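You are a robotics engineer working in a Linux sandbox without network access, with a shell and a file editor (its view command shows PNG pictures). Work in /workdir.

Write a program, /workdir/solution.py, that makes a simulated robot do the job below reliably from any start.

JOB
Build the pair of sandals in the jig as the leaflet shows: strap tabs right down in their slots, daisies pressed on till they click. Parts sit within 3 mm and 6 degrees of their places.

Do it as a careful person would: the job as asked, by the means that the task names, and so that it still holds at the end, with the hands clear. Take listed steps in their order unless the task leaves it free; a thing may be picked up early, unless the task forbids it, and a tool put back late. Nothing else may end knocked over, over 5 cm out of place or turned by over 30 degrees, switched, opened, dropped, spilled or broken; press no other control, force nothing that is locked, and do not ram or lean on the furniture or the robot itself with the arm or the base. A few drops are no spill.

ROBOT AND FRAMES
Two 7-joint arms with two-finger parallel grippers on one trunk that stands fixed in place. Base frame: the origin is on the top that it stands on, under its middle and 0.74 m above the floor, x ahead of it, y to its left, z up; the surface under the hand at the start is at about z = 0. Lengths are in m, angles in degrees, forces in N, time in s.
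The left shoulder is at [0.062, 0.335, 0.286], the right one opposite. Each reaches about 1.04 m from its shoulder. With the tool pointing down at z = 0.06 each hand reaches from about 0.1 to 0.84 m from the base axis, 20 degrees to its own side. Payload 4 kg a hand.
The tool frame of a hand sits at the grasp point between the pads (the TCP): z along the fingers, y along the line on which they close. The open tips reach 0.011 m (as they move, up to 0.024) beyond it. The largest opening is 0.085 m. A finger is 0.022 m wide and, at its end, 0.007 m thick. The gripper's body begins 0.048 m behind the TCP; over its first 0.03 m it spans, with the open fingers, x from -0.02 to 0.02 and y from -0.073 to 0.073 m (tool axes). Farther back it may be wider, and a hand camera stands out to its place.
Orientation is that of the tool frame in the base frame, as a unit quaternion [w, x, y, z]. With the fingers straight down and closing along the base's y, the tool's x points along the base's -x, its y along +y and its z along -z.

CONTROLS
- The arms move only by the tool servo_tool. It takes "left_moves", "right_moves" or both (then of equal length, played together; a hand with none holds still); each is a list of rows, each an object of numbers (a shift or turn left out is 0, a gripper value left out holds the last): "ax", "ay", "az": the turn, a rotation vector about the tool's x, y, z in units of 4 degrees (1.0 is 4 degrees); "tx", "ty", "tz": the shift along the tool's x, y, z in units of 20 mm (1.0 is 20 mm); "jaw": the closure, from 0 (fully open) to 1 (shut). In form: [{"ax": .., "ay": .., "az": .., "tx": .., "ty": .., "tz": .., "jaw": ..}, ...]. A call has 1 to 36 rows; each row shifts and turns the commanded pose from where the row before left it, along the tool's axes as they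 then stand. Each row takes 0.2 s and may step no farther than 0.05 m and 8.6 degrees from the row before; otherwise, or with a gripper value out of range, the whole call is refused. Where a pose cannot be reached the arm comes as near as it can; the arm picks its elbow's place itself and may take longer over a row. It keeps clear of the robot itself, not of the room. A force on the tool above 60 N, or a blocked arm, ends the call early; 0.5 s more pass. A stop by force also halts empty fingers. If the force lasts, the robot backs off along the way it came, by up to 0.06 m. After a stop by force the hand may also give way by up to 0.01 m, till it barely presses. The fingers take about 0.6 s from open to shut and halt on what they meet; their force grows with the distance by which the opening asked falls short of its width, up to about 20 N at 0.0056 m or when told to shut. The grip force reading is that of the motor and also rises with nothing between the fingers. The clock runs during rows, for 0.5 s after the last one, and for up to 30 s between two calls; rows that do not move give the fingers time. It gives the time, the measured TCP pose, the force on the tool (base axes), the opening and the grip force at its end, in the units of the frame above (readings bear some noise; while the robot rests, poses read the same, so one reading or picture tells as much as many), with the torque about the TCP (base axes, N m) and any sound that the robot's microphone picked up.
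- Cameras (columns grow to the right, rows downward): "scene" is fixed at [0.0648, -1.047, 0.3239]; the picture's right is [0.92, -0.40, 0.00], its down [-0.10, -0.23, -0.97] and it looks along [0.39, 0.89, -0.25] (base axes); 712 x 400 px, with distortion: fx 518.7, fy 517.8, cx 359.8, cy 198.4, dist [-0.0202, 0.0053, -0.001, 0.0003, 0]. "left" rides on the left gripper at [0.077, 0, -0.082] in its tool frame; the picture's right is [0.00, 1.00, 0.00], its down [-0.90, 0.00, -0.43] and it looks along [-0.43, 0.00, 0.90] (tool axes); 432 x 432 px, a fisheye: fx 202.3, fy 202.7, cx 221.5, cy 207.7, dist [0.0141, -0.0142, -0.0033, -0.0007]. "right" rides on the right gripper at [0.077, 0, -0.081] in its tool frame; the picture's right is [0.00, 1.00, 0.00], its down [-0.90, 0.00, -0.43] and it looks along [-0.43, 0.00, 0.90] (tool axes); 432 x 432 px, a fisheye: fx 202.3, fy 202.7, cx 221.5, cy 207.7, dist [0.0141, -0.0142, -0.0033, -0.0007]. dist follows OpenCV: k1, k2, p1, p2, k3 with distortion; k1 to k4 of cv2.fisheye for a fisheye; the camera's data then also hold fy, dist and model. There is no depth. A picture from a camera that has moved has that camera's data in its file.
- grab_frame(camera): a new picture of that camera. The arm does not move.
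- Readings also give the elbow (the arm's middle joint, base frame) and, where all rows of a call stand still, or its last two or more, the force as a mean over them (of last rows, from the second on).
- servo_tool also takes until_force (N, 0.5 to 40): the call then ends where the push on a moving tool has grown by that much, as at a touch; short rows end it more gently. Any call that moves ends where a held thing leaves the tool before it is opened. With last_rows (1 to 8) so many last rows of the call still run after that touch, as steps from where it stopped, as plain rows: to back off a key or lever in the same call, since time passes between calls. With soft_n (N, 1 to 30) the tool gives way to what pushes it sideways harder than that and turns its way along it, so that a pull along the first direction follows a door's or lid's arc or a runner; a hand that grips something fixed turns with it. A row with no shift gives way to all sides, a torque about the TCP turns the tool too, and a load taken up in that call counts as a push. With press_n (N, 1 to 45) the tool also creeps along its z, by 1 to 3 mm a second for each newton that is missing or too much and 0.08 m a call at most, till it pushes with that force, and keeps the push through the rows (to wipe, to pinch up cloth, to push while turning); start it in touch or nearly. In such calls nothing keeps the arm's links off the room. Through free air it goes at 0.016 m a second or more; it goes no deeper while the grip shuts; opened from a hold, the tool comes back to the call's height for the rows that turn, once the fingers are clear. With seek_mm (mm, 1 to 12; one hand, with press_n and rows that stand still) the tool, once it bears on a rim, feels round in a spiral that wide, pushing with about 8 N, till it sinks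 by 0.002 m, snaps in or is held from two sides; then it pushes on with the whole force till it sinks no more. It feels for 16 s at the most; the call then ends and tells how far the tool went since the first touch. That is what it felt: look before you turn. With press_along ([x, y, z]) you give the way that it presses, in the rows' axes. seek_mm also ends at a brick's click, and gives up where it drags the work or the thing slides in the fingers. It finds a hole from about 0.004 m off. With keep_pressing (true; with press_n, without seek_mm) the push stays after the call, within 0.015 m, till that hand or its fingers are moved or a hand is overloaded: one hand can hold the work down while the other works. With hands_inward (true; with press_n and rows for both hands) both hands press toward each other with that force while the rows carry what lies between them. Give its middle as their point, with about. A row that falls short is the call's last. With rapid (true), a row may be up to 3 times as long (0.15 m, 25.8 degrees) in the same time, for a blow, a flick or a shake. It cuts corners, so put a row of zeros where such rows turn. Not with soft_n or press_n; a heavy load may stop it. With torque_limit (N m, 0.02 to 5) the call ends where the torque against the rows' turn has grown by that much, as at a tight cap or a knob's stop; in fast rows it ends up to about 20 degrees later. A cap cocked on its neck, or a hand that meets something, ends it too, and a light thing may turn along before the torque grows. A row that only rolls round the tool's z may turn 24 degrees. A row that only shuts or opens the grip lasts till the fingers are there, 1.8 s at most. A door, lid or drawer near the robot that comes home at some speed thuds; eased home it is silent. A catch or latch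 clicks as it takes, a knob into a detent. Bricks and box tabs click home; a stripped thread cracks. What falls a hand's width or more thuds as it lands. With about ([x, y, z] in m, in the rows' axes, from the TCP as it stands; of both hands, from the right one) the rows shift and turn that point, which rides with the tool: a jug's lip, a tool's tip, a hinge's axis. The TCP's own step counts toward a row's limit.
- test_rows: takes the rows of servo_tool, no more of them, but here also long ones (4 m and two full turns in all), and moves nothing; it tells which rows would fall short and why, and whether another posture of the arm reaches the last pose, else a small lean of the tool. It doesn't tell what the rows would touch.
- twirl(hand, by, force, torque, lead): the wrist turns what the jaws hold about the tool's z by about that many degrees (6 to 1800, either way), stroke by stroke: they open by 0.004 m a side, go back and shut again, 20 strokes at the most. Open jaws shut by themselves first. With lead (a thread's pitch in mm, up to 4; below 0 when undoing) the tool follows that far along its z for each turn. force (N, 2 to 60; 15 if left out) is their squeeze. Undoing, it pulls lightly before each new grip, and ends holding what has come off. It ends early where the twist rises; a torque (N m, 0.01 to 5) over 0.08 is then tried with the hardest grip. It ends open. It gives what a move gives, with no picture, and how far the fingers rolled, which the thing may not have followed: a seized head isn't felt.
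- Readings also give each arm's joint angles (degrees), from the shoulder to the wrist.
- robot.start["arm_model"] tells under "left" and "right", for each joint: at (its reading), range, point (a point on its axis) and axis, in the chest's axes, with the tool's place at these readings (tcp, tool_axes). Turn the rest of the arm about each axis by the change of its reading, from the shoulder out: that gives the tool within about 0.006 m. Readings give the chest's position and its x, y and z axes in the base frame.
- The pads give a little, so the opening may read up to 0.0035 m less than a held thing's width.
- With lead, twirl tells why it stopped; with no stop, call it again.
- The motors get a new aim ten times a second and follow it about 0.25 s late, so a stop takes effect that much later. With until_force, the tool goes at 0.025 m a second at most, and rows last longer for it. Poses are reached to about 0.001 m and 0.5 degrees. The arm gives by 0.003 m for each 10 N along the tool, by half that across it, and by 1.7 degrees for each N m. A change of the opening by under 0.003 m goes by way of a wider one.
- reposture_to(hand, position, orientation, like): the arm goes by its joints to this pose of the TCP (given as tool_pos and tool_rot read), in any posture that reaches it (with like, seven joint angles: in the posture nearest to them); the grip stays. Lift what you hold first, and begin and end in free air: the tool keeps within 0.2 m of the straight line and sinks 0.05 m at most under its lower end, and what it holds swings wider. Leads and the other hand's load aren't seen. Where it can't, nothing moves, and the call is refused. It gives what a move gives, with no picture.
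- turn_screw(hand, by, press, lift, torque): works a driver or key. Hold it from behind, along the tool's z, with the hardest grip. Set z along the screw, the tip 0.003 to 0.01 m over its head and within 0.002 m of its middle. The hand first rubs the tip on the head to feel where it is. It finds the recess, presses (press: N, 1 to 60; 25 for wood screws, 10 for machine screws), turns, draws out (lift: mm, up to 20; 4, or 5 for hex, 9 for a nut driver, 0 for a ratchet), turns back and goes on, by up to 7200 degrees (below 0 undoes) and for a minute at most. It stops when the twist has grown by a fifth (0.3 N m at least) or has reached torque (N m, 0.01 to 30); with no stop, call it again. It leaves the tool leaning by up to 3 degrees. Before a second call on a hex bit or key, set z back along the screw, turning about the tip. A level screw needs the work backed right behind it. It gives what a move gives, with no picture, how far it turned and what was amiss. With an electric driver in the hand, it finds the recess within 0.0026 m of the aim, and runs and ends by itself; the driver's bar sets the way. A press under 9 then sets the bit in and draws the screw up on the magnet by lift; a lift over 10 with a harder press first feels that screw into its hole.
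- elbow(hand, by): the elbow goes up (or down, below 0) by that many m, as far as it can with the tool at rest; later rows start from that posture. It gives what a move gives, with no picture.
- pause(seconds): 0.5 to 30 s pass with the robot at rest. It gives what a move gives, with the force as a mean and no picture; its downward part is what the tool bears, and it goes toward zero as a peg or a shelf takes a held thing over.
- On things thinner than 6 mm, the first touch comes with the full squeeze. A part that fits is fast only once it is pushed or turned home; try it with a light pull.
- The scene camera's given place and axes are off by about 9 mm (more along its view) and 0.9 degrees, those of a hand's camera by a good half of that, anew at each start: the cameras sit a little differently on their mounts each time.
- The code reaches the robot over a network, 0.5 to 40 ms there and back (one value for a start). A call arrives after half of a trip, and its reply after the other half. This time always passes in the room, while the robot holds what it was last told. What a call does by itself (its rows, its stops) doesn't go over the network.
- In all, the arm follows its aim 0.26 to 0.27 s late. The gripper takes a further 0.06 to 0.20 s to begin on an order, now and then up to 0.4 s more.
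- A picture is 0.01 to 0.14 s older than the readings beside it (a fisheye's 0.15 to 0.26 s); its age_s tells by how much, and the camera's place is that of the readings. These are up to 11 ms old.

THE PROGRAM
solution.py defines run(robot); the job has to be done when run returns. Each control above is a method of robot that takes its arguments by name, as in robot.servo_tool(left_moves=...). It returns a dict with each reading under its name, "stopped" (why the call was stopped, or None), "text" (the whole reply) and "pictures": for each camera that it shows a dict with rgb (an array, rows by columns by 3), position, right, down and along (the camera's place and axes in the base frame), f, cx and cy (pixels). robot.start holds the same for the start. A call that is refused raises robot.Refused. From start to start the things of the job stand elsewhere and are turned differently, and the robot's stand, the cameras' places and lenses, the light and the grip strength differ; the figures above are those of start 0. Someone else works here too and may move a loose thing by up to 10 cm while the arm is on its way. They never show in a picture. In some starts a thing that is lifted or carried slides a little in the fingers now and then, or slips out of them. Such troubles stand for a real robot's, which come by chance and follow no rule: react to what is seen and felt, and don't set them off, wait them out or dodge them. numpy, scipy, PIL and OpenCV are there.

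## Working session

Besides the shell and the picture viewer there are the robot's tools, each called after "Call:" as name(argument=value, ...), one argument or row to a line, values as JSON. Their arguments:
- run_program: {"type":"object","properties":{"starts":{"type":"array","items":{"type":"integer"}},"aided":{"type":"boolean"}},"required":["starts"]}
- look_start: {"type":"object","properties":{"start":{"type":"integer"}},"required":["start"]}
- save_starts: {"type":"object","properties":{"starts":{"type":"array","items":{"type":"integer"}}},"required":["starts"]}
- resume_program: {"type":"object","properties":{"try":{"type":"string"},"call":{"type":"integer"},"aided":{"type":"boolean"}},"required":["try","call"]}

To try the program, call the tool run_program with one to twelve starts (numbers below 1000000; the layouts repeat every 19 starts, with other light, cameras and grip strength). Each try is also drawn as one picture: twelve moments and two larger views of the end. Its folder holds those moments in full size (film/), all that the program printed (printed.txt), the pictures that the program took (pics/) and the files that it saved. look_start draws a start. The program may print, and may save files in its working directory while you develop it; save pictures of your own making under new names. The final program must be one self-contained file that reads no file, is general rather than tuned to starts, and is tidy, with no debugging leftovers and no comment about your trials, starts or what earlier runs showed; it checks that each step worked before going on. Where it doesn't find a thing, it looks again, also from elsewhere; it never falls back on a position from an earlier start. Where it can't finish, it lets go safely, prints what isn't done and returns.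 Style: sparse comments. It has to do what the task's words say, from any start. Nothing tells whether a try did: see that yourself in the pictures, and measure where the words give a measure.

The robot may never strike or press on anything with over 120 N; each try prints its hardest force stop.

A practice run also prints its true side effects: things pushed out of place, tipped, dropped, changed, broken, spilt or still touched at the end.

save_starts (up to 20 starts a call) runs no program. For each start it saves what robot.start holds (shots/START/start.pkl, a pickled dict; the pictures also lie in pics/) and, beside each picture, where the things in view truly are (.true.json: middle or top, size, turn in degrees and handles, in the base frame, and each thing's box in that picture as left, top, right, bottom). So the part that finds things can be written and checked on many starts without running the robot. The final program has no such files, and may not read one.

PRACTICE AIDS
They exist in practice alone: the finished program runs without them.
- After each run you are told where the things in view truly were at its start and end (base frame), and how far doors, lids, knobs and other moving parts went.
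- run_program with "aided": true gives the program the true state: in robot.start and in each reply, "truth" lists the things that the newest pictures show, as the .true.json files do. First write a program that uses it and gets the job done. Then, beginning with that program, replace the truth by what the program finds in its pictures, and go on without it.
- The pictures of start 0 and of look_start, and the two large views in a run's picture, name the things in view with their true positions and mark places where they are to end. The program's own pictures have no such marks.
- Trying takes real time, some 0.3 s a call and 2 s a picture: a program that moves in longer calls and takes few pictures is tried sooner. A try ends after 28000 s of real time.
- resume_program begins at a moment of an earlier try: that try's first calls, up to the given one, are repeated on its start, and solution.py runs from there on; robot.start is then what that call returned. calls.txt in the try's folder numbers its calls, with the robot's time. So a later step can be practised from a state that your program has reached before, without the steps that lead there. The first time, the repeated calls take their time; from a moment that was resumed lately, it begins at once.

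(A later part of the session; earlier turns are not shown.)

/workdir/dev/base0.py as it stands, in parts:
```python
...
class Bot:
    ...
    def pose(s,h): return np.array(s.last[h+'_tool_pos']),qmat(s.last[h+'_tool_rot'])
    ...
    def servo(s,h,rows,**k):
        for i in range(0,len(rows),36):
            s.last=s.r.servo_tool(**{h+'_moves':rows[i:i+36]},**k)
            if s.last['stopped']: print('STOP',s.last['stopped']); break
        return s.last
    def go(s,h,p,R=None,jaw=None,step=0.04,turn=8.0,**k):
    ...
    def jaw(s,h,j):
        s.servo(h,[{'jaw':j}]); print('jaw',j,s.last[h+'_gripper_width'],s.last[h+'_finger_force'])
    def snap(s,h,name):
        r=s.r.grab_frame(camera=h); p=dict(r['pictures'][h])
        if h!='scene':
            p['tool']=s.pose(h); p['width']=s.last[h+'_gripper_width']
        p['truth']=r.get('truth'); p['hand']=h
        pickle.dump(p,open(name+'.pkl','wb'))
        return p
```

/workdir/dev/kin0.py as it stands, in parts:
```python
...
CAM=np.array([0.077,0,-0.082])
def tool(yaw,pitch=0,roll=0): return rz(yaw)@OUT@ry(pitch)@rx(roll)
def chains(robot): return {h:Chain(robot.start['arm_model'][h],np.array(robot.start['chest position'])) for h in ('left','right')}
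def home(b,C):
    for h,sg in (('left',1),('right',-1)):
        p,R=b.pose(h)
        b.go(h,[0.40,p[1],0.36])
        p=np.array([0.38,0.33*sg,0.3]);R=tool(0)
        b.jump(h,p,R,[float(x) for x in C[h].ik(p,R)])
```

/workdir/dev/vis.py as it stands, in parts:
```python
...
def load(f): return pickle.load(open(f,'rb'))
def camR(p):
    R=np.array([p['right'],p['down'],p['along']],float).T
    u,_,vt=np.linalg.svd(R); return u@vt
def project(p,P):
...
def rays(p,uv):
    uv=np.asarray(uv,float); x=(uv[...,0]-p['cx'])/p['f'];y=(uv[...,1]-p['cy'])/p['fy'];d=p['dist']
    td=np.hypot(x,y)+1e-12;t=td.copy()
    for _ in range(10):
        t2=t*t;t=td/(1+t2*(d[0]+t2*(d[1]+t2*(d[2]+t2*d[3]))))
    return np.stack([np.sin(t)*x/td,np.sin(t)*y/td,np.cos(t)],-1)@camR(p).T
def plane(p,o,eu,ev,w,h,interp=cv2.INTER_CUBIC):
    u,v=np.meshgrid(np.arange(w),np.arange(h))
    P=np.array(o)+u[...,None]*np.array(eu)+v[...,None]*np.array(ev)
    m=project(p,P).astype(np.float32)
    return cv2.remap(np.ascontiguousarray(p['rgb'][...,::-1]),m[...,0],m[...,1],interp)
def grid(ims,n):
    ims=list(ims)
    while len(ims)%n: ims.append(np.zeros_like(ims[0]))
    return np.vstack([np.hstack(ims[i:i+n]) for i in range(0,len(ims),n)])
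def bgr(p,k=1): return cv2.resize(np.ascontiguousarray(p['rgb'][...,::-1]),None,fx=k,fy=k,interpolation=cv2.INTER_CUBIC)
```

View /workdir/v/a.png

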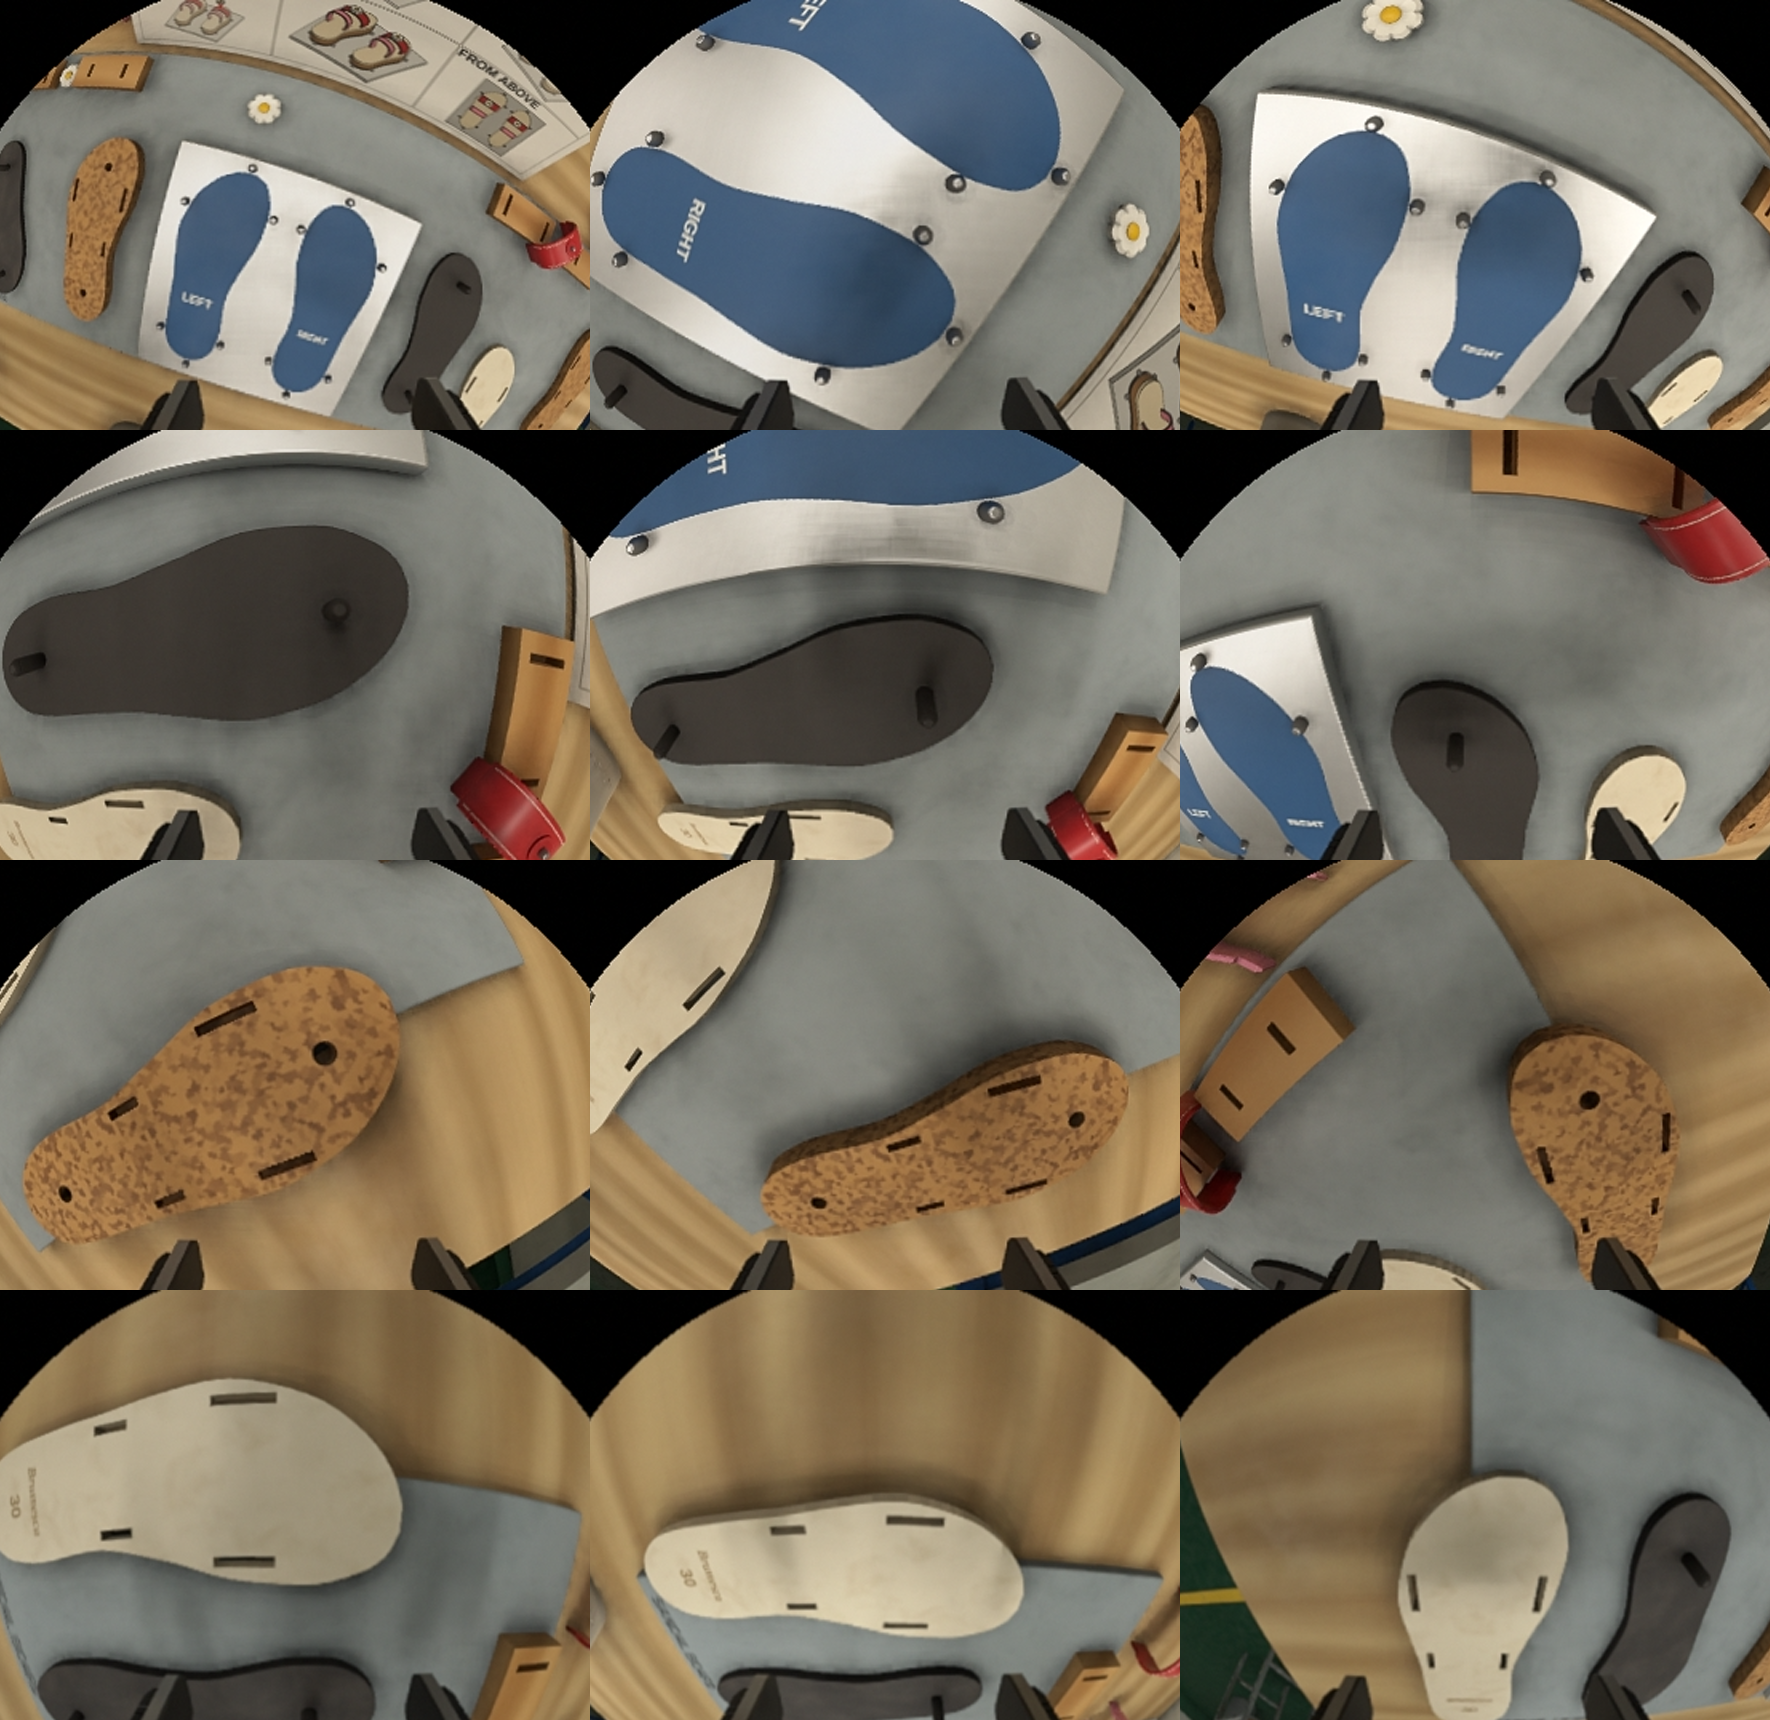

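```bash
cd /workdir; cat > dev/cal0.py <<'E'
import sys;sys.path.insert(0,'dev')
from vis import *
from scipy.optimize import least_squares
from scipy.interpolate import CubicSpline
from scipy import ndimage as ndi
np.set_printoptions(precision=3,suppress=True,linewidth=160)
d='runs/004_start0/'
V=[load(d+f'jig_{h}{i}.pkl') for h in('right','left') for i in range(8)]
def fix(p,c):
    R=camR(p); q=dict(p); q['position']=p['position']+R@c[:3]; R=R@Rot.from_rotvec(c[3:6]).as_matrix()
    q['right'],q['down'],q['along']=R.T
    if len(c)>7: q['f']=p['f']*(1+c[7]);q['fy']=p['fy']*(1+c[8]);q['cx']=p['cx']+c[9]*100;q['cy']=p['cy']+c[10]*100
    return q
def blue(p):
    a=p['rgb'].astype(float); return (a[...,2]-a[...,0])/(a[...,2]+a[...,0]+20)
p=V[0]; m=(blue(p)>0.2).astype(np.uint8)
cs=sorted(cv2.findContours(m,cv2.RETR_EXTERNAL,cv2.CHAIN_APPROX_NONE)[0],key=cv2.contourArea)[-1][:,0]
r=rays(p,cs); P=p['position']+r*((0.02-p['position'][2])/r[:,2:]); P=P[:,:2]; P-= (P.max(0)+P.min(0))/2
P*=0.195/np.ptp(P[:,0])
if cv2.contourArea(P.astype(np.float32),True)<0: P=P[::-1]
P=np.roll(P,-P[:,0].argmax(),0); P=ndi.gaussian_filter1d(P,2,axis=0,mode='wrap')
s=np.r_[0,np.cumsum(np.linalg.norm(np.diff(np.vstack([P,P[:1]]),axis=0),axis=1))]
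N=40; K=np.stack([np.interp(np.arange(N)/N*s[-1],s[:-1],P[:,i]) for i in (0,1)],1)
def spl(K,n=240):
    c=CubicSpline(np.arange(len(K)+1),np.vstack([K,K[:1]]),bc_type='periodic'); t=np.arange(n)*len(K)/n
    T=c(t,1);T/=np.linalg.norm(T,axis=1)[:,None]; return c(t),np.stack([T[:,1],-T[:,0]],1)
KN=spl(K,N)[1]
NC=int(sys.argv[1])
def model(x):
    Q,n=spl(K+KN*x[4:4+N,None]); Q=Q+[0,0.052]
    Q=np.vstack([Q,Q*[1,-1]]); n=np.vstack([n,n*[1,-1]])
    R=Rot.from_rotvec([0,0,x[3]]).as_matrix()
    return np.c_[Q,np.zeros(len(Q))]@R.T+x[:3],np.c_[n,np.zeros(len(n))]@R.T
def cam(x,p): return x[4+N:4+N+NC] if p['hand']=='right' else x[4+N+NC:]
x=np.r_[0.286,-0.11,0.02,0,np.zeros(N+2*NC)]
for it,rad in enumerate([14,8,4,3,3]):
    W,n=model(x); obs=[]
    for p in V:
        q=fix(p,cam(x,p)); uv=project(q,W); T=project(q,W+np.cross([0,0,1],n)*1e-4)-uv
        nn=np.stack([T[:,1],-T[:,0]],1); nn/=np.linalg.norm(nn,axis=1)[:,None]
        nn*=np.sign(((project(q,W+n*1e-4)-uv)*nn).sum(1))[:,None]
        t=np.arange(-rad-3,rad+3.01,0.25); S=(uv[:,None]+nn[:,None]*t[:,None]).astype(np.float32)
        prof=cv2.remap(p['rgb'].astype(np.float32),S[...,0],S[...,1],cv2.INTER_CUBIC)
        bl=cv2.remap(blue(p).astype(np.float32),S[...,0],S[...,1],cv2.INTER_LINEAR)
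        g=ndi.gaussian_filter1d(prof[...,:2].mean(-1),3,axis=1,order=1)
        g2=g*(np.roll(bl,10,1)>0.15); g2[:,:12]=0;g2[:,-12:]=0
        k=g2.argmax(1).clip(1,len(t)-2); i=np.arange(len(k)); a,b,c=g[i,k-1],g[i,k],g[i,k+1]
        off=t[k]+0.25*(0.5*(a-c)/(a-2*b+c-1e-9)).clip(-1,1)
        ok=(g2[i,k]>2)&(np.hypot(*(uv-[221.5,207.7]).T)<205)
        obs.append((ok,(uv+nn*off[:,None])[ok],nn[ok]))
    def res(x,split=False):
        W,n=model(x)
        r=[((project(fix(p,cam(x,p)),W[ok])-e)*nn).sum(1)+cam(x,p)[6]*100 for p,(ok,e,nn) in zip(V,obs)]
        if split: return r
        Q=spl(K+KN*x[4:4+N,None])[0]
        return np.concatenate(r+[[1e4*(Q[:,0].max()+Q[:,0].min())]])
    x=least_squares(res,x,loss='soft_l1',f_scale=0.3,x_scale=1e-3,max_nfev=12).x
    print(it,x[:4]*1000,np.array([r.std() for r in res(x,True)]))
print(x[4+N:].reshape(2,-1)*1000)
Kf=K+KN*x[4:4+N,None]+[0,0.052]; Q=spl(Kf,2000)[0]; print(Q.min(0)*1000,Q.max(0)*1000)
if NC==7: pickle.dump(dict(K=Kf,right=x[4+N:4+N+6],left=x[4+N+7:4+N+13],jig=x[:4]),open('dev/cal0.pkl','wb'))
E
time python3 dev/cal0.py 7; python3 dev/cal0.py 11 | tail -4
```

```text
0 [ 289.346 -109.983   21.298    1.152] [0.391 0.423 0.828 1.322 1.409 1.117 1.147 1.019 0.278 0.979 0.651 1.377 1.535 1.116 1.064 1.244]
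1 [ 289.118 -109.916   21.262    0.449] [0.271 0.304 0.428 0.338 0.477 0.727 0.369 0.251 0.251 0.203 0.66  0.33  0.404 0.392 0.418 0.149]
2 [ 289.004 -109.917   21.252    0.453] [0.255 0.302 0.449 0.337 0.465 0.347 0.37  0.244 0.257 0.201 0.458 0.352 0.396 0.402 0.401 0.143]
3 [ 289.007 -109.917   21.251    0.467] [0.256 0.3   0.43  0.341 0.444 0.298 0.371 0.243 0.236 0.201 0.479 0.344 0.399 0.402 0.402 0.144]
4 [ 289.005 -109.917   21.251    0.467] [0.256 0.3   0.43  0.342 0.444 0.298 0.371 0.243 0.236 0.201 0.479 0.344 0.398 0.402 0.402 0.144]
[[-4.63   5.641 -6.566 11.537 -1.631  2.691 -2.299]
 [-2.427  1.478 -3.322 -9.981  6.177  4.859 -2.779]]
[-97.584  17.019] [97.601 93.851]
4 [ 289.037 -109.921   21.295    0.663] [0.23  0.309 0.425 0.329 0.426 0.291 0.359 0.229 0.237 0.205 0.464 0.344 0.4   0.398 0.399 0.147]
[[-4.517  5.865 -7.385  6.829  6.72   2.798 -2.743  3.877  3.426 17.739 11.144]
 [-2.405  1.499 -3.277 -9.949  5.631  4.653 -3.134 -0.393 -0.085 -0.848  0.112]]
[-97.588  16.989] [97.605 93.882]
real	0m4.981s
user	0m8.169s
sys	0m0.149s
```

```bash
cd /workdir; cat >> dev/vis.py <<'E'
def fix(p,c):
    R=camR(p); q=dict(p); q['position']=p['position']+R@c[:3]; R=R@Rot.from_rotvec(c[3:6]).as_matrix()
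    q['right'],q['down'],q['along']=R.T
    return q
def l4(n):
    C=pickle.load(open('/workdir/dev/cal0.pkl','rb')); p=load('/workdir/runs/004_start0/'+n+'.pkl'); return fix(p,C[p['hand']])
def ruler(im,x0,y0,k,step=10,sy=-1):
    im=im.copy(); h,w=im.shape[:2]
    for x in range(int(np.ceil(x0/step))*step,int(x0+w/k),step):
        u=int(round((x-x0)*k)); im[::6,u:u+1]=(0,255,0); cv2.putText(im,str(x),(u+2,12),0,0.4,(0,255,255))
    for y in range(-1000,1000,step):
        v=int(round((y-y0)*k*sy))
        if 0<=v<h: im[v,::6]=(0,255,0); cv2.putText(im,str(y),(2,v-2),0,0.4,(0,255,255))
    return im
E
cat > /tmp/a.py <<'E'
import sys;sys.path.insert(0,'dev')
from vis import *
k=6
ims=[]
for n in ['jig_right0','jig_right1','jig_left0','jig_right6','jig_left1']:
    ims.append(plane(l4(n),[0.289-0.125,-0.11+0.125,0.0213],[1e-3/k,0,0],[0,-1e-3/k,0],250*k,130*k))
a=ruler(np.median(ims,0).astype(np.uint8),-125,125,k)
ims=[]
for n in ['lbed0','lbed1','lbed2','lbed4']:
    R=Rot.from_euler('z',-1,degrees=True).as_matrix()
    ims.append(plane(l4(n),[0.28,0.338,0.0183]+R@[-0.125,0.05,0],R@[1e-3/k,0,0],R@[0,-1e-3/k,0],250*k,100*k))
b=ruler(np.mean(ims,0).astype(np.uint8),-125,50,k)
cv2.imwrite('v/a.png',np.vstack([a,b]))
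E
python3 /tmp/a.py
```

```text
(no output)
```

View /workdir/v/a.png

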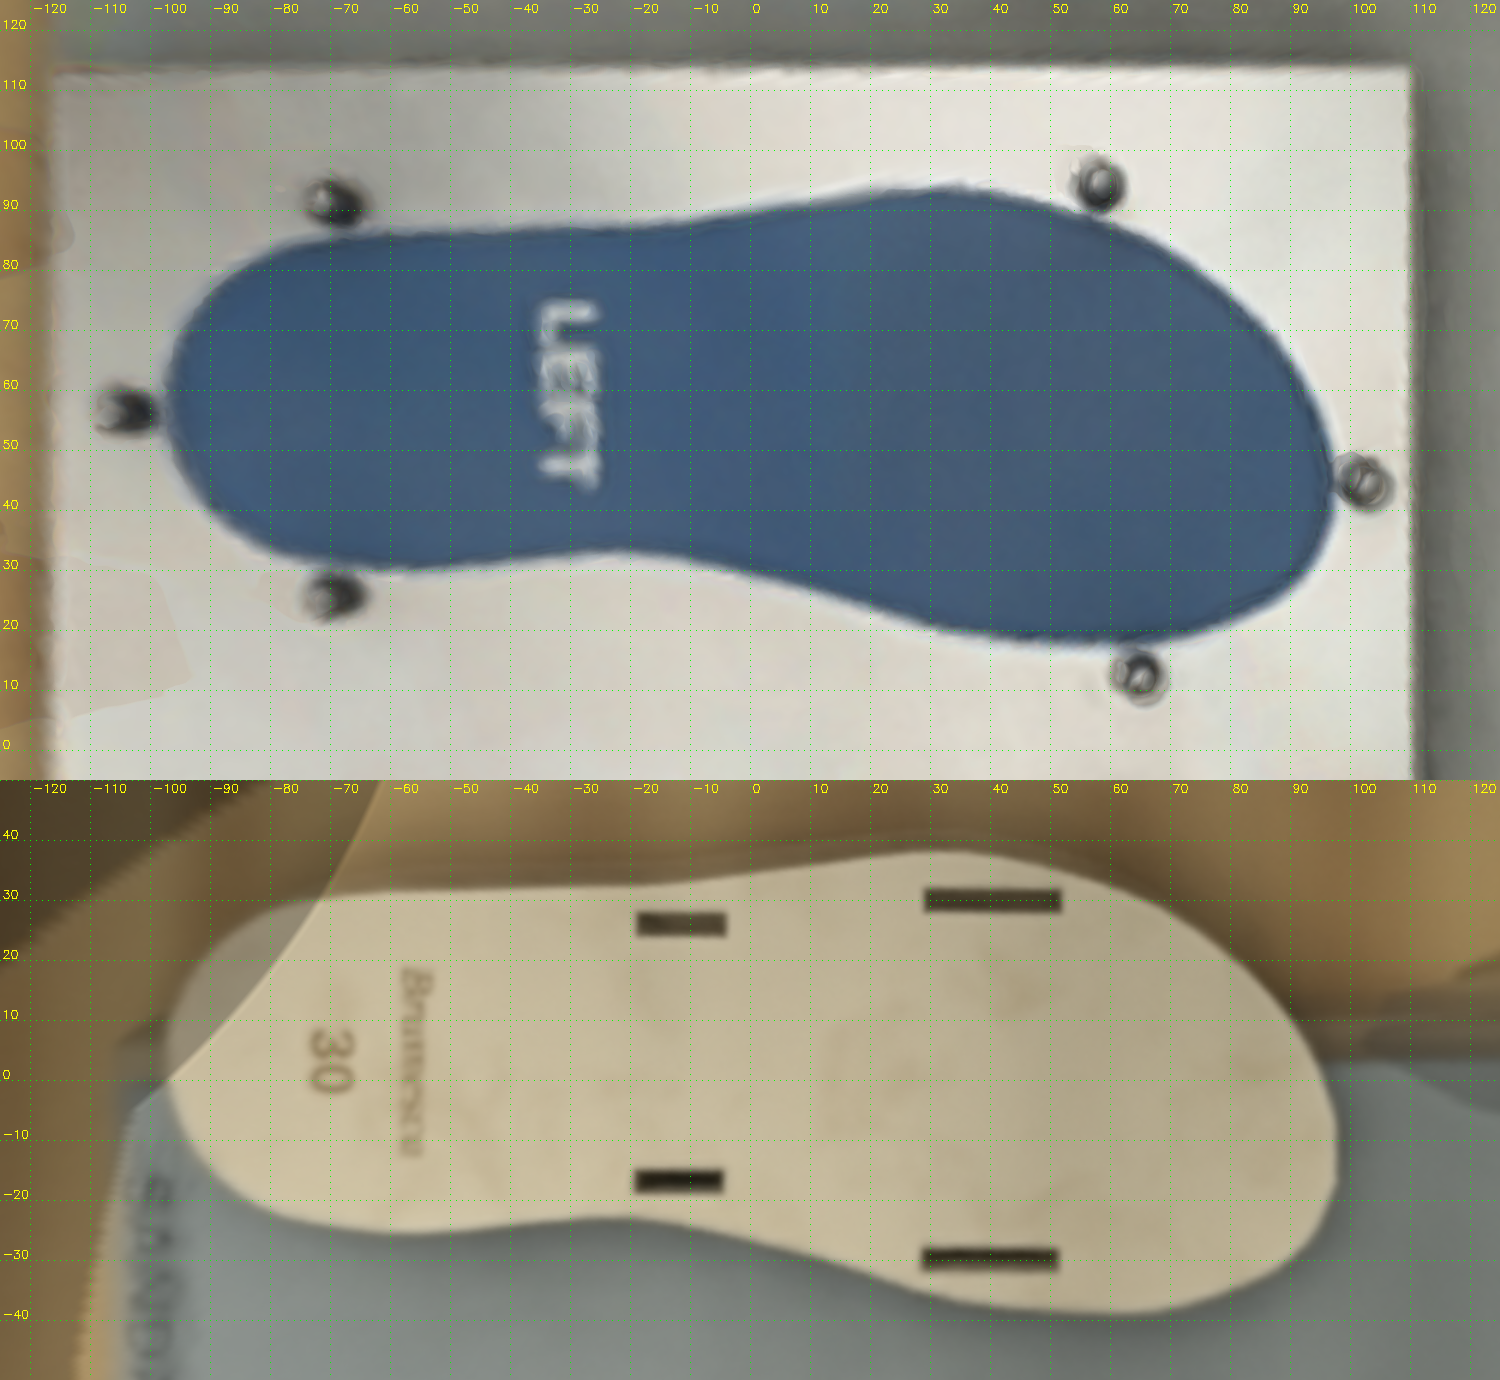

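```bash
cd /workdir; cat > dev/e3.py <<'E'
def run(robot):
    b=Bot(robot); C=chains(robot); home(b,C)
    def view(h,name,c,yaw,pitch=0,roll=0):
        R=tool(yaw,pitch,roll); p=np.array(c)-R@CAM
        b.go(h,p,R); b.last=robot.pause(seconds=0.5); b.snap(h,name)
    def jig(h,y0):
        for i,(dx,dy,z,yaw,pi,ro) in enumerate([(0.08,0,0.3,0,0,0),(0.05,0.0,0.17,90,0,0),(0.05,0,0.2,-70,10,0),(0.12,0,0.17,0,-20,0)]):
            view(h,f'jig_{h}{i}',[0.336+dx,-0.01+dy,z],yaw+y0,pi,ro)
    jig('left',-50)
    b.go('left',[0.45,0.33,0.2],tool(0))
    view('left','wall0',[0.45,0.4,0.35],0,30)
    view('left','wall1',[0.5,0.3,0.2],0,30)
    view('left','lying0',[0.66,0.342,0.16],90)
    view('left','lying1',[0.655,0.342,0.105],140)
    view('left','lying2',[0.60,0.36,0.10],20,20)
    view('left','lying3',[0.63,0.42,0.10],-90,20)
    b.go('left',[0.55,0.42,0.2])
    b.go('left',[0.35,0.33,0.3],tool(0))
    jig('right',45)
    b.go('right',[0.3,-0.2,0.25],tool(90))
    b.go('left',[0.3,0.08,0.15],tool(0))
    view('right','g_side',[0.3,-0.12,0.24],90,70)
    b.go('left',[0.3,0.08,0.15],tool(90))
    for j in (0,0.25,0.5,0.75,1):
        b.jaw('left',j); b.last=robot.pause(seconds=0.5); b.snap('right',f'g_back{j}'); b.snap('left',f'g_own{j}')
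    b.go('left',[0.3,0.08,0.15],tool(0)); b.last=robot.pause(seconds=0.5); b.snap('right','g_side1');print('LEFT',b.pose('left'))
    b.go('left',[0.35,0.33,0.3],tool(0))
    b.go('right',[0.4,-0.3,0.25],tool(0))
    h='right'
    def st(t):
        print('ST',t,b.last[h+'_tool_pos'],b.last[h+'_tool_rot'],b.last[h+'_wrist_force'],b.last[h+'_gripper_width'],b.last['clock'],b.last['stopped'])
    b.go(h,[0.55,-0.52,0.06],tool(0)); b.last=robot.pause(seconds=0.5); st('0')
    for mm in (0.02,0.1,0.3):
        for i in range(5): b.servo(h,[{'tz':mm/20*(-1)**i}]); st(f'{mm} mm')
    for i in range(5): b.servo(h,[{'tz':0.01*(-1)**i}]*10); st(f'10 x 0.2 mm')
    for i in range(4): b.servo(h,[{'tz':0.1*(-1)**i}],until_force=5); st(f'2 mm guarded')
    for j in (0,0.25,0.5,0.75,1):
        b.go(h,[0.55,-0.52,0.035],tool(0),jaw=j); b.last=robot.pause(seconds=0.5); st('above')
        b.servo(h,[{}]*5,press_n=4); st('press'); 
        if j==0: print(b.last['text'])
    b.go(h,[0.55,-0.52,0.035],tool(0)); st('above')
    b.servo(h,[{'tz':0.1}]*12,until_force=4); st('guard'); print(b.last['text'])
    b.servo(h,[{}]*3); st('still')
    b.servo(h,[{'tz':-0.5}]*1); st('up 10')
E
cat dev/base0.py dev/kin0.py dev/e3.py > solution.py
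```

```text
(no output)
```

Call:
run_program(
  starts=[4],
  aided=true,
)

```text
start 4: the program ran to its end; ended at 159 s after 125 calls; force stops 2, the hardest at 60 N; side effects: none; picture: runs/005_start4/film.png
truly, at the start (base frame, m): sandal jig middle [0.336, -0.01, 0.019], turned -90.0 degrees; left rubber sole middle [0.344, 0.279, 0.023], turned -90.0 degrees; left cork platform middle [0.344, 0.174, 0.017], turned -90.0 degrees; left footbed middle [0.37, 0.474, 0.011], turned -32.0 degrees; toe strap middle [0.66, 0.342, 0.014], turned -71.0 degrees; instep strap middle [0.474, 0.197, 0.04], turned -82.0 degrees; right rubber sole middle [0.344, -0.194, 0.023], turned -90.0 degrees; right cork platform middle [0.257, -0.439, 0.017], turned -117.0 degrees; right footbed middle [0.344, -0.299, 0.014], turned -90.0 degrees; toe strap middle [0.509, -0.23, 0.037], turned -90.0 degrees; instep strap middle [0.567, -0.409, 0.031], turned -164.0 degrees; daisy middle [0.608, 0.247, 0.005], turned 0.0 degrees; daisy middle [0.407, -0.387, 0.014], turned -68.0 degrees; sandal leaflet middle [0.644, -0.01, 0.133], turned -90.0 degrees; sandal board middle [0.374, -0.01, 0.013], turned -90.0 degrees
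truly, at the end (base frame, m): sandal jig middle [0.336, -0.01, 0.019], turned -90.0 degrees; left rubber sole middle [0.344, 0.279, 0.023], turned -90.0 degrees; left cork platform middle [0.344, 0.174, 0.017], turned -90.0 degrees; left footbed middle [0.37, 0.474, 0.011], turned -32.0 degrees; toe strap middle [0.66, 0.342, 0.014], turned -71.0 degrees; instep strap middle [0.474, 0.197, 0.04], turned -82.0 degrees; right rubber sole middle [0.344, -0.194, 0.023], turned -90.0 degrees; right cork platform middle [0.257, -0.439, 0.017], turned -117.0 degrees; right footbed middle [0.344, -0.299, 0.014], turned -90.0 degrees; toe strap middle [0.509, -0.23, 0.037], turned -90.0 degrees; instep strap middle [0.567, -0.409, 0.031], turned -164.0 degrees; daisy middle [0.608, 0.247, 0.005], turned 0.0 degrees; daisy middle [0.407, -0.387, 0.014], turned -68.0 degrees; sandal board middle [0.374, -0.01, 0.013], turned -90.0 degrees; sandal leaflet middle [0.644, -0.01, 0.133], turned -90.0 degrees
6, 0.624, 0.56, 0.376] [0.3, -0.2, -0.5] 0.0638 144.4 None
go right [ 0.55  -0.52   0.035] err [-239.4  435.   112.1] [ 52.06 -49.43  73.63] F [-1.0, -0.4, 0.3] w 0.0426 [124.4, -75.8, 112.2, 146.1, 17.0, -1.4, 78.3] 145.7
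ST above [0.3107, -0.085, 0.147] [-0.396, 0.624, 0.56, 0.376] [-0.8, -0.2, -0.5] 0.0426 146.7 None
ST press [0.3106, -0.085, 0.147] [-0.396, 0.624, 0.56, 0.376] [0.8, 0.3, 0.3] 0.0421 147.4 None
go right [ 0.55  -0.52   0.035] err [-239.4  435.   112.1] [ 52.06 -49.43  73.63] F [0.0, -0.1, 0.4] w 0.0213 [124.4, -75.8, 112.2, 146.1, 17.0, -1.4, 78.3] 148.6
ST above [0.3106, -0.085, 0.147] [-0.396, 0.624, 0.56, 0.376] [0.9, 0.1, 0.8] 0.0213 149.6 None
ST press [0.3106, -0.085, 0.147] [-0.396, 0.624, 0.56, 0.376] [-0.6, -0.5, 0.3] 0.0213 150.4 None
go right [ 0.55  -0.52   0.035] err [-239.4  435.   112. ] [ 52.06 -49.43  73.63] F [0.3, -0.6, 0.6] w 0.0 [124.4, -75.8, 112.2, 146.1, 17.0, -1.4, 78.3] 151.6
ST above [0.3106, -0.085, 0.147] [-0.396, 0.624, 0.56, 0.376] [-0.1, 0.5, 0.6] 0.0 152.6 None
ST press [0.3106, -0.085, 0.1471] [-0.396, 0.624, 0.56, 0.376] [-0.4, -0.6, 0.0] 0.0 153.3 None
go right [ 0.55  -0.52   0.035] err [-239.4  435.1  112.1] [ 52.06 -49.43  73.63] F [-0.3, -0.3, -0.7] w 0.0 [124.4, -75.8, 112.2, 146.1, 17.0, -1.4, 78.3] 154.1
ST above [0.3106, -0.0849, 0.1471] [-0.396, 0.624, 0.56, 0.376] [-0.3, -0.3, -0.7] 0.0 154.1 None
ST guard [0.3106, -0.085, 0.147] [-0.396, 0.624, 0.56, 0.376] [0.5, -0.3, 0.1] 0.0 157.0 None
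clock: 157.0
left_tool_pos: [0.3498, 0.3294, 0.2998]
left_tool_rot: [-0.001, 1.0, -0.001, 0.0]
left_wrist_force: [-0.4, -0.1, -0.2]
left_ft_torque: [-0.02, 0.0, 0.01]
left_gripper_width: 0.0
left_finger_force: 21.2
left_joint angles: [-10.5, -0.9, -10.3, 109.0, -0.1, 72.0, 0.3]
left_elbow: [0.0545, 0.3306, 0.7071]
right_tool_pos: [0.3106, -0.085, 0.147]
right_tool_rot: [-0.396, 0.624, 0.56, 0.376]
right_wrist_force: [0.5, -0.3, 0.1]
right_ft_torque: [0.02, 0.02, 0.0]
right_gripper_width: 0.0
right_finger_force: 21.9
right_joint angles: [124.4, -75.8, 112.2, 146.1, 17.0, -1.4, 78.3]
right_elbow: [0.3017, -0.6585, 0.3931]
right joints allow a turn about the tool's z of: [0.0, 0.0]
chest position: [0.0001, 0.0001, 0.2858]
chest axes: [[1.0, 0.0, 0.0], [0.0, 1.0, 0.0], [0.0, 0.0, 1.0]]
stops so far: 2, the hardest at 60 N
ST still [0.3107, -0.085, 0.147] [-0.396, 0.624, 0.56, 0.376] [0.0, -0.7, -0.2] 0.0 158.1 None
ST up 10 [0.3106, -0.085, 0.1471] [-0.396, 0.624, 0.56, 0.376] [-0.3, -1.1, 0.7] 0.0 158.8 None
```

```bash
cd /workdir; grep -E "^ST|STOP|jaw|LEFT" runs/005*/printed.txt | head -44
```

```text
STOP stopped in row 7 (left hand): the force on the tool passed its limit at 60 N (the readings are from after the stop); the commanded pose is now the measured one
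STOP stopped in row 10 (left hand): the force on the tool passed its limit at 60 N (the readings are from after the stop); the commanded pose is now the measured one
jaw 0 0.0852 0.0
jaw 0.25 0.0645 0.1
jaw 0.5 0.0425 0.1
jaw 0.75 0.0212 0.1
jaw 1 0.0 21.1
LEFT (array([0.3001, 0.0792, 0.1503]), array([[ 9.999980e-01, -1.999996e-03,  1.999996e-06],
ST 0 [0.3106, -0.085, 0.147] [-0.396, 0.624, 0.56, 0.376] [-0.2, 0.5, -0.1] 0.085 112.6 None
ST 0.02 mm [0.3106, -0.085, 0.1471] [-0.396, 0.624, 0.56, 0.376] [-0.2, 0.0, 0.4] 0.085 113.3 None
ST 0.02 mm [0.3107, -0.085, 0.147] [-0.396, 0.624, 0.56, 0.376] [-0.6, -0.6, -0.1] 0.085 114.1 None
ST 0.02 mm [0.3107, -0.085, 0.147] [-0.396, 0.624, 0.56, 0.376] [0.1, 0.6, 0.0] 0.085 114.8 None
ST 0.02 mm [0.3106, -0.0849, 0.1471] [-0.396, 0.624, 0.56, 0.376] [-0.5, 0.3, 0.3] 0.085 115.5 None
ST 0.02 mm [0.3106, -0.085, 0.1471] [-0.396, 0.624, 0.56, 0.376] [0.3, 0.4, -0.4] 0.085 116.2 None
ST 0.1 mm [0.3106, -0.085, 0.147] [-0.396, 0.624, 0.56, 0.376] [0.8, -0.6, 1.4] 0.085 117.0 None
ST 0.1 mm [0.3107, -0.085, 0.147] [-0.396, 0.624, 0.56, 0.376] [-0.8, 0.2, -0.6] 0.085 117.7 None
ST 0.1 mm [0.3107, -0.085, 0.147] [-0.396, 0.624, 0.56, 0.376] [0.2, -0.1, -0.3] 0.085 118.4 None
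ST 0.1 mm [0.3106, -0.085, 0.147] [-0.396, 0.624, 0.56, 0.376] [0.2, 0.0, 0.1] 0.085 119.1 None
ST 0.1 mm [0.3106, -0.085, 0.147] [-0.396, 0.624, 0.56, 0.376] [-0.2, -0.1, 0.7] 0.085 119.9 None
ST 0.3 mm [0.3106, -0.085, 0.1471] [-0.396, 0.624, 0.56, 0.376] [0.2, -0.2, -0.1] 0.085 120.6 None
ST 0.3 mm [0.3106, -0.085, 0.147] [-0.396, 0.624, 0.56, 0.376] [-0.1, 0.6, 0.0] 0.085 121.3 None
ST 0.3 mm [0.3106, -0.085, 0.147] [-0.396, 0.624, 0.56, 0.376] [0.7, -0.1, -0.3] 0.085 122.0 None
ST 0.3 mm [0.3106, -0.085, 0.147] [-0.396, 0.624, 0.56, 0.376] [0.4, 0.2, 0.2] 0.085 122.8 None
ST 0.3 mm [0.3107, -0.085, 0.147] [-0.396, 0.624, 0.56, 0.376] [-0.4, -0.2, -1.2] 0.085 123.5 None
ST 10 x 0.2 mm [0.3107, -0.085, 0.147] [-0.396, 0.624, 0.56, 0.376] [0.0, 0.4, 0.3] 0.085 126.0 None
ST 10 x 0.2 mm [0.3107, -0.085, 0.147] [-0.396, 0.624, 0.56, 0.376] [0.0, 0.5, -0.8] 0.085 128.5 None
ST 10 x 0.2 mm [0.3107, -0.085, 0.147] [-0.396, 0.624, 0.56, 0.376] [0.3, -0.3, 0.3] 0.085 131.1 None
ST 10 x 0.2 mm [0.3106, -0.085, 0.147] [-0.396, 0.624, 0.56, 0.376] [-0.5, 0.1, -0.2] 0.085 133.6 None
ST 10 x 0.2 mm [0.3107, -0.085, 0.147] [-0.396, 0.624, 0.56, 0.376] [0.6, -0.1, 0.4] 0.085 136.1 None
ST 2 mm guarded [0.3106, -0.085, 0.147] [-0.396, 0.624, 0.56, 0.376] [0.8, 0.7, -0.2] 0.085 136.8 None
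ST 2 mm guarded [0.3106, -0.085, 0.1471] [-0.396, 0.624, 0.56, 0.376] [-0.5, 0.5, 0.1] 0.085 137.6 None
ST 2 mm guarded [0.3106, -0.0849, 0.1471] [-0.396, 0.624, 0.56, 0.376] [-0.1, 0.2, 0.0] 0.085 138.3 None
ST 2 mm guarded [0.3106, -0.0849, 0.1471] [-0.396, 0.624, 0.56, 0.376] [0.0, 0.5, 0.1] 0.085 139.0 None
ST above [0.3106, -0.0849, 0.1471] [-0.396, 0.624, 0.56, 0.376] [-0.5, 0.7, -0.2] 0.085 140.7 None
ST press [0.3106, -0.085, 0.1471] [-0.396, 0.624, 0.56, 0.376] [0.2, -0.1, 0.6] 0.085 141.4 None
ST above [0.3106, -0.085, 0.147] [-0.396, 0.624, 0.56, 0.376] [0.9, -0.4, -0.1] 0.0638 143.7 None
ST press [0.3106, -0.085, 0.1471] [-0.396, 0.624, 0.56, 0.376] [0.3, -0.2, -0.5] 0.0638 144.4 None
ST above [0.3107, -0.085, 0.147] [-0.396, 0.624, 0.56, 0.376] [-0.8, -0.2, -0.5] 0.0426 146.7 None
ST press [0.3106, -0.085, 0.147] [-0.396, 0.624, 0.56, 0.376] [0.8, 0.3, 0.3] 0.0421 147.4 None
ST above [0.3106, -0.085, 0.147] [-0.396, 0.624, 0.56, 0.376] [0.9, 0.1, 0.8] 0.0213 149.6 None
ST press [0.3106, -0.085, 0.147] [-0.396, 0.624, 0.56, 0.376] [-0.6, -0.5, 0.3] 0.0213 150.4 None
ST above [0.3106, -0.085, 0.147] [-0.396, 0.624, 0.56, 0.376] [-0.1, 0.5, 0.6] 0.0 152.6 None
ST press [0.3106, -0.085, 0.1471] [-0.396, 0.624, 0.56, 0.376] [-0.4, -0.6, 0.0] 0.0 153.3 None
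ST above [0.3106, -0.0849, 0.1471] [-0.396, 0.624, 0.56, 0.376] [-0.3, -0.3, -0.7] 0.0 154.1 None
```

```bash
cd /workdir; sed -n 5,32p runs/005*/printed.txt | cut -c1-190; python3 -c "
import sys;sys.path.insert(0,'dev')
from vis import *
d='runs/005_start4/'
cv2.imwrite('v/a.png',grid([bgr(load(d+n+'.pkl'),1) for n in ['wall0','wall1','lying0','lying1','lying2','lying3','g_side','g_back0','g_back0.5','g_back1','g_own0.5','g_own1']],4))
"
```

```text
go left [0.3665 0.049  0.218 ] err [-0.1  0.2 -1.2] [ 0.2   0.16 -0.05] F [0.4, 0.6, 0.2] w 0.0852 [28.6, 21.3, -18.8, 99.1, 7.7, 61.1, 0.1] 21.9
go left [ 0.327  -0.0595  0.088 ] err [-1.   0.3  0.4] [ 0.07  0.15 -0.23] F [0.3, 0.5, 0.2] w 0.0852 [58.5, 36.7, 4.7, 99.0, -4.2, 44.5, -91.6] 26.6
go left [0.4168 0.0433 0.1059] err [-0.3  0.4  0.5] [-0.41 -0.29  0.17] F [-0.3, 1.0, -0.3] w 0.0852 [0.5, 44.6, -50.6, 101.4, 31.4, 48.5, 57.7] 32.2
go left [0.3915 0.0669 0.1193] err [-0.7 -0.6 -0.3] [ 0.15  0.14 -0.  ] F [0.5, 0.4, -0.1] w 0.0852 [27.0, 44.2, -23.7, 85.4, 17.7, 74.8, -5.4] 35.9
go left [0.45 0.33 0.2 ] err [-0.5 -0.1  1.4] [0.23 0.   0.  ] F [0.2, -0.3, 0.6] w 0.0852 [-8.7, 18.4, -11.3, 105.8, 4.5, 56.2, -4.5] 39.2
go left [0.4243 0.4    0.2405] err [-0.8  0.3  0.2] [-0.03 -0.13  0.11] F [0.4, 0.2, -0.4] w 0.0852 [-24.7, -3.2, -5.4, 132.2, -24.5, 24.3, 39.1] 40.8
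go left [0.4743 0.3    0.0905] err [ 0.8  1.1 -1.1] [-0.03  0.09  0.11] F [0.1, 0.3, -0.1] w 0.0852 [-3.4, 27.2, -12.2, 139.5, -28.5, -18.2, 23.5] 43.4
go left [0.66  0.265 0.078] err [-0.5 -0.9  0.5] [ 0.41 -0.08  0.  ] F [-0.2, 0.1, -0.1] w 0.0852 [31.5, 62.0, 58.1, 69.6, -50.8, 73.9, -65.7] 47.4
STOP stopped in row 7 (left hand): the force on the tool passed its limit at 60 N (the readings are from after the stop); the commanded pose is now the measured one
go left [0.714  0.2925 0.023 ] err [-27.1 -18.6  24.2] [  1.93  -3.76 -12.87] F [-4.2, -0.5, 3.2] w 0.0852 [31.8, 66.8, 61.6, 69.5, -57.7, 70.0, -100.0] 50.3
go left [ 0.5584  0.3448 -0.0034] err [10.2  1.7 15.5] [-0.42 -1.74 -0.  ] F [7.8, 0.9, 24.5] w 0.0865 [11.2, 43.4, 12.6, 116.2, -54.6, 1.3, 30.7] 55.2
STOP stopped in row 10 (left hand): the force on the tool passed its limit at 60 N (the readings are from after the stop); the commanded pose is now the measured one
go left [ 0.63    0.4643 -0.0034] err [-26.2 -73.2  17.7] [-0.76  1.68 48.43] F [-2.5, 1.2, 4.0] w 0.083 [-25.6, 49.7, -14.5, 97.2, -16.2, 25.8, 72.3] 58.5
go left [0.55 0.42 0.2 ] err [ 1.   0.8 -2.9] [-0.27  0.37  0.18] F [-0.2, -0.1, 0.6] w 0.0826 [-33.0, 27.7, -15.6, 96.8, -15.2, 48.9, 69.8] 61.1
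go left [0.35 0.33 0.3 ] err [-1.1  0.8  0.9] [ 0.23 -0.34 -0.11] F [0.5, -0.3, -0.1] w 0.0826 [-11.8, -1.4, -11.2, 109.1, -0.1, 71.9, 0.8] 63.0
go right [ 0.3616 -0.0644  0.218 ] err [ 0.8  0.9 -1. ] [-0.36 -0.03  0.03] F [-0.1, 1.1, 0.4] w 0.085 [22.8, 20.6, -25.1, 101.1, 10.2, 60.8, -6.6] 64.9
go right [ 0.4404 -0.0644  0.088 ] err [1.  0.9 1. ] [0.15 0.06 0.23] F [-0.2, 0.8, 0.7] w 0.085 [9.5, 43.3, -40.2, 99.2, 34.8, 50.5, 70.3] 69.0
go right [0.3302 0.016  0.1059] err [-0.2 -0.8 -1. ] [-0.15  0.05  0.29] F [-0.3, 0.4, -0.2] w 0.085 [66.8, 31.7, 11.5, 107.0, 6.0, 40.7, -86.3] 74.7
go right [ 0.385  -0.081   0.1193] err [-0.   0.3 -0.4] [ 0.19 -0.12 -0.26] F [-1.1, 0.7, -0.2] w 0.085 [30.7, 40.9, -13.3, 88.9, 9.9, 71.3, -2.5] 78.3
go right [ 0.3  -0.2   0.25] err [-0.3 -0.6  0.6] [-0.   -0.16  0.16] F [0.2, 0.5, -0.1] w 0.085 [4.6, -0.3, -23.2, 118.1, -0.1, 62.0, 62.5] 81.3
go left [0.3  0.08 0.15] err [ 0.8 -0.1  0.1] [0.11 0.   0.  ] F [1.0, 0.1, 0.0] w 0.0826 [24.9, 20.4, -26.8, 117.5, 12.9, 44.9, -59.5] 83.6
go right [ 0.3    -0.0693  0.1396] err [-0.4  0.9 -0.4] [0.19 0.15 0.21] F [0.0, 0.2, 0.0] w 0.085 [126.4, -82.7, 115.1, 146.0, 19.1, -3.4, 86.7] 88.0
go left [0.3  0.08 0.15] err [-0.4 -0.8  0.3] [-0.24 -0.08  0.  ] F [0.0, 0.1, -0.9] w 0.0826 [42.9, 17.9, -3.9, 118.3, 1.6, 43.7, -137.9] 92.0
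jaw 0 0.0852 0.0
jaw 0.25 0.0645 0.1
jaw 0.5 0.0425 0.1
jaw 0.75 0.0212 0.1
jaw 1 0.0 21.1
```

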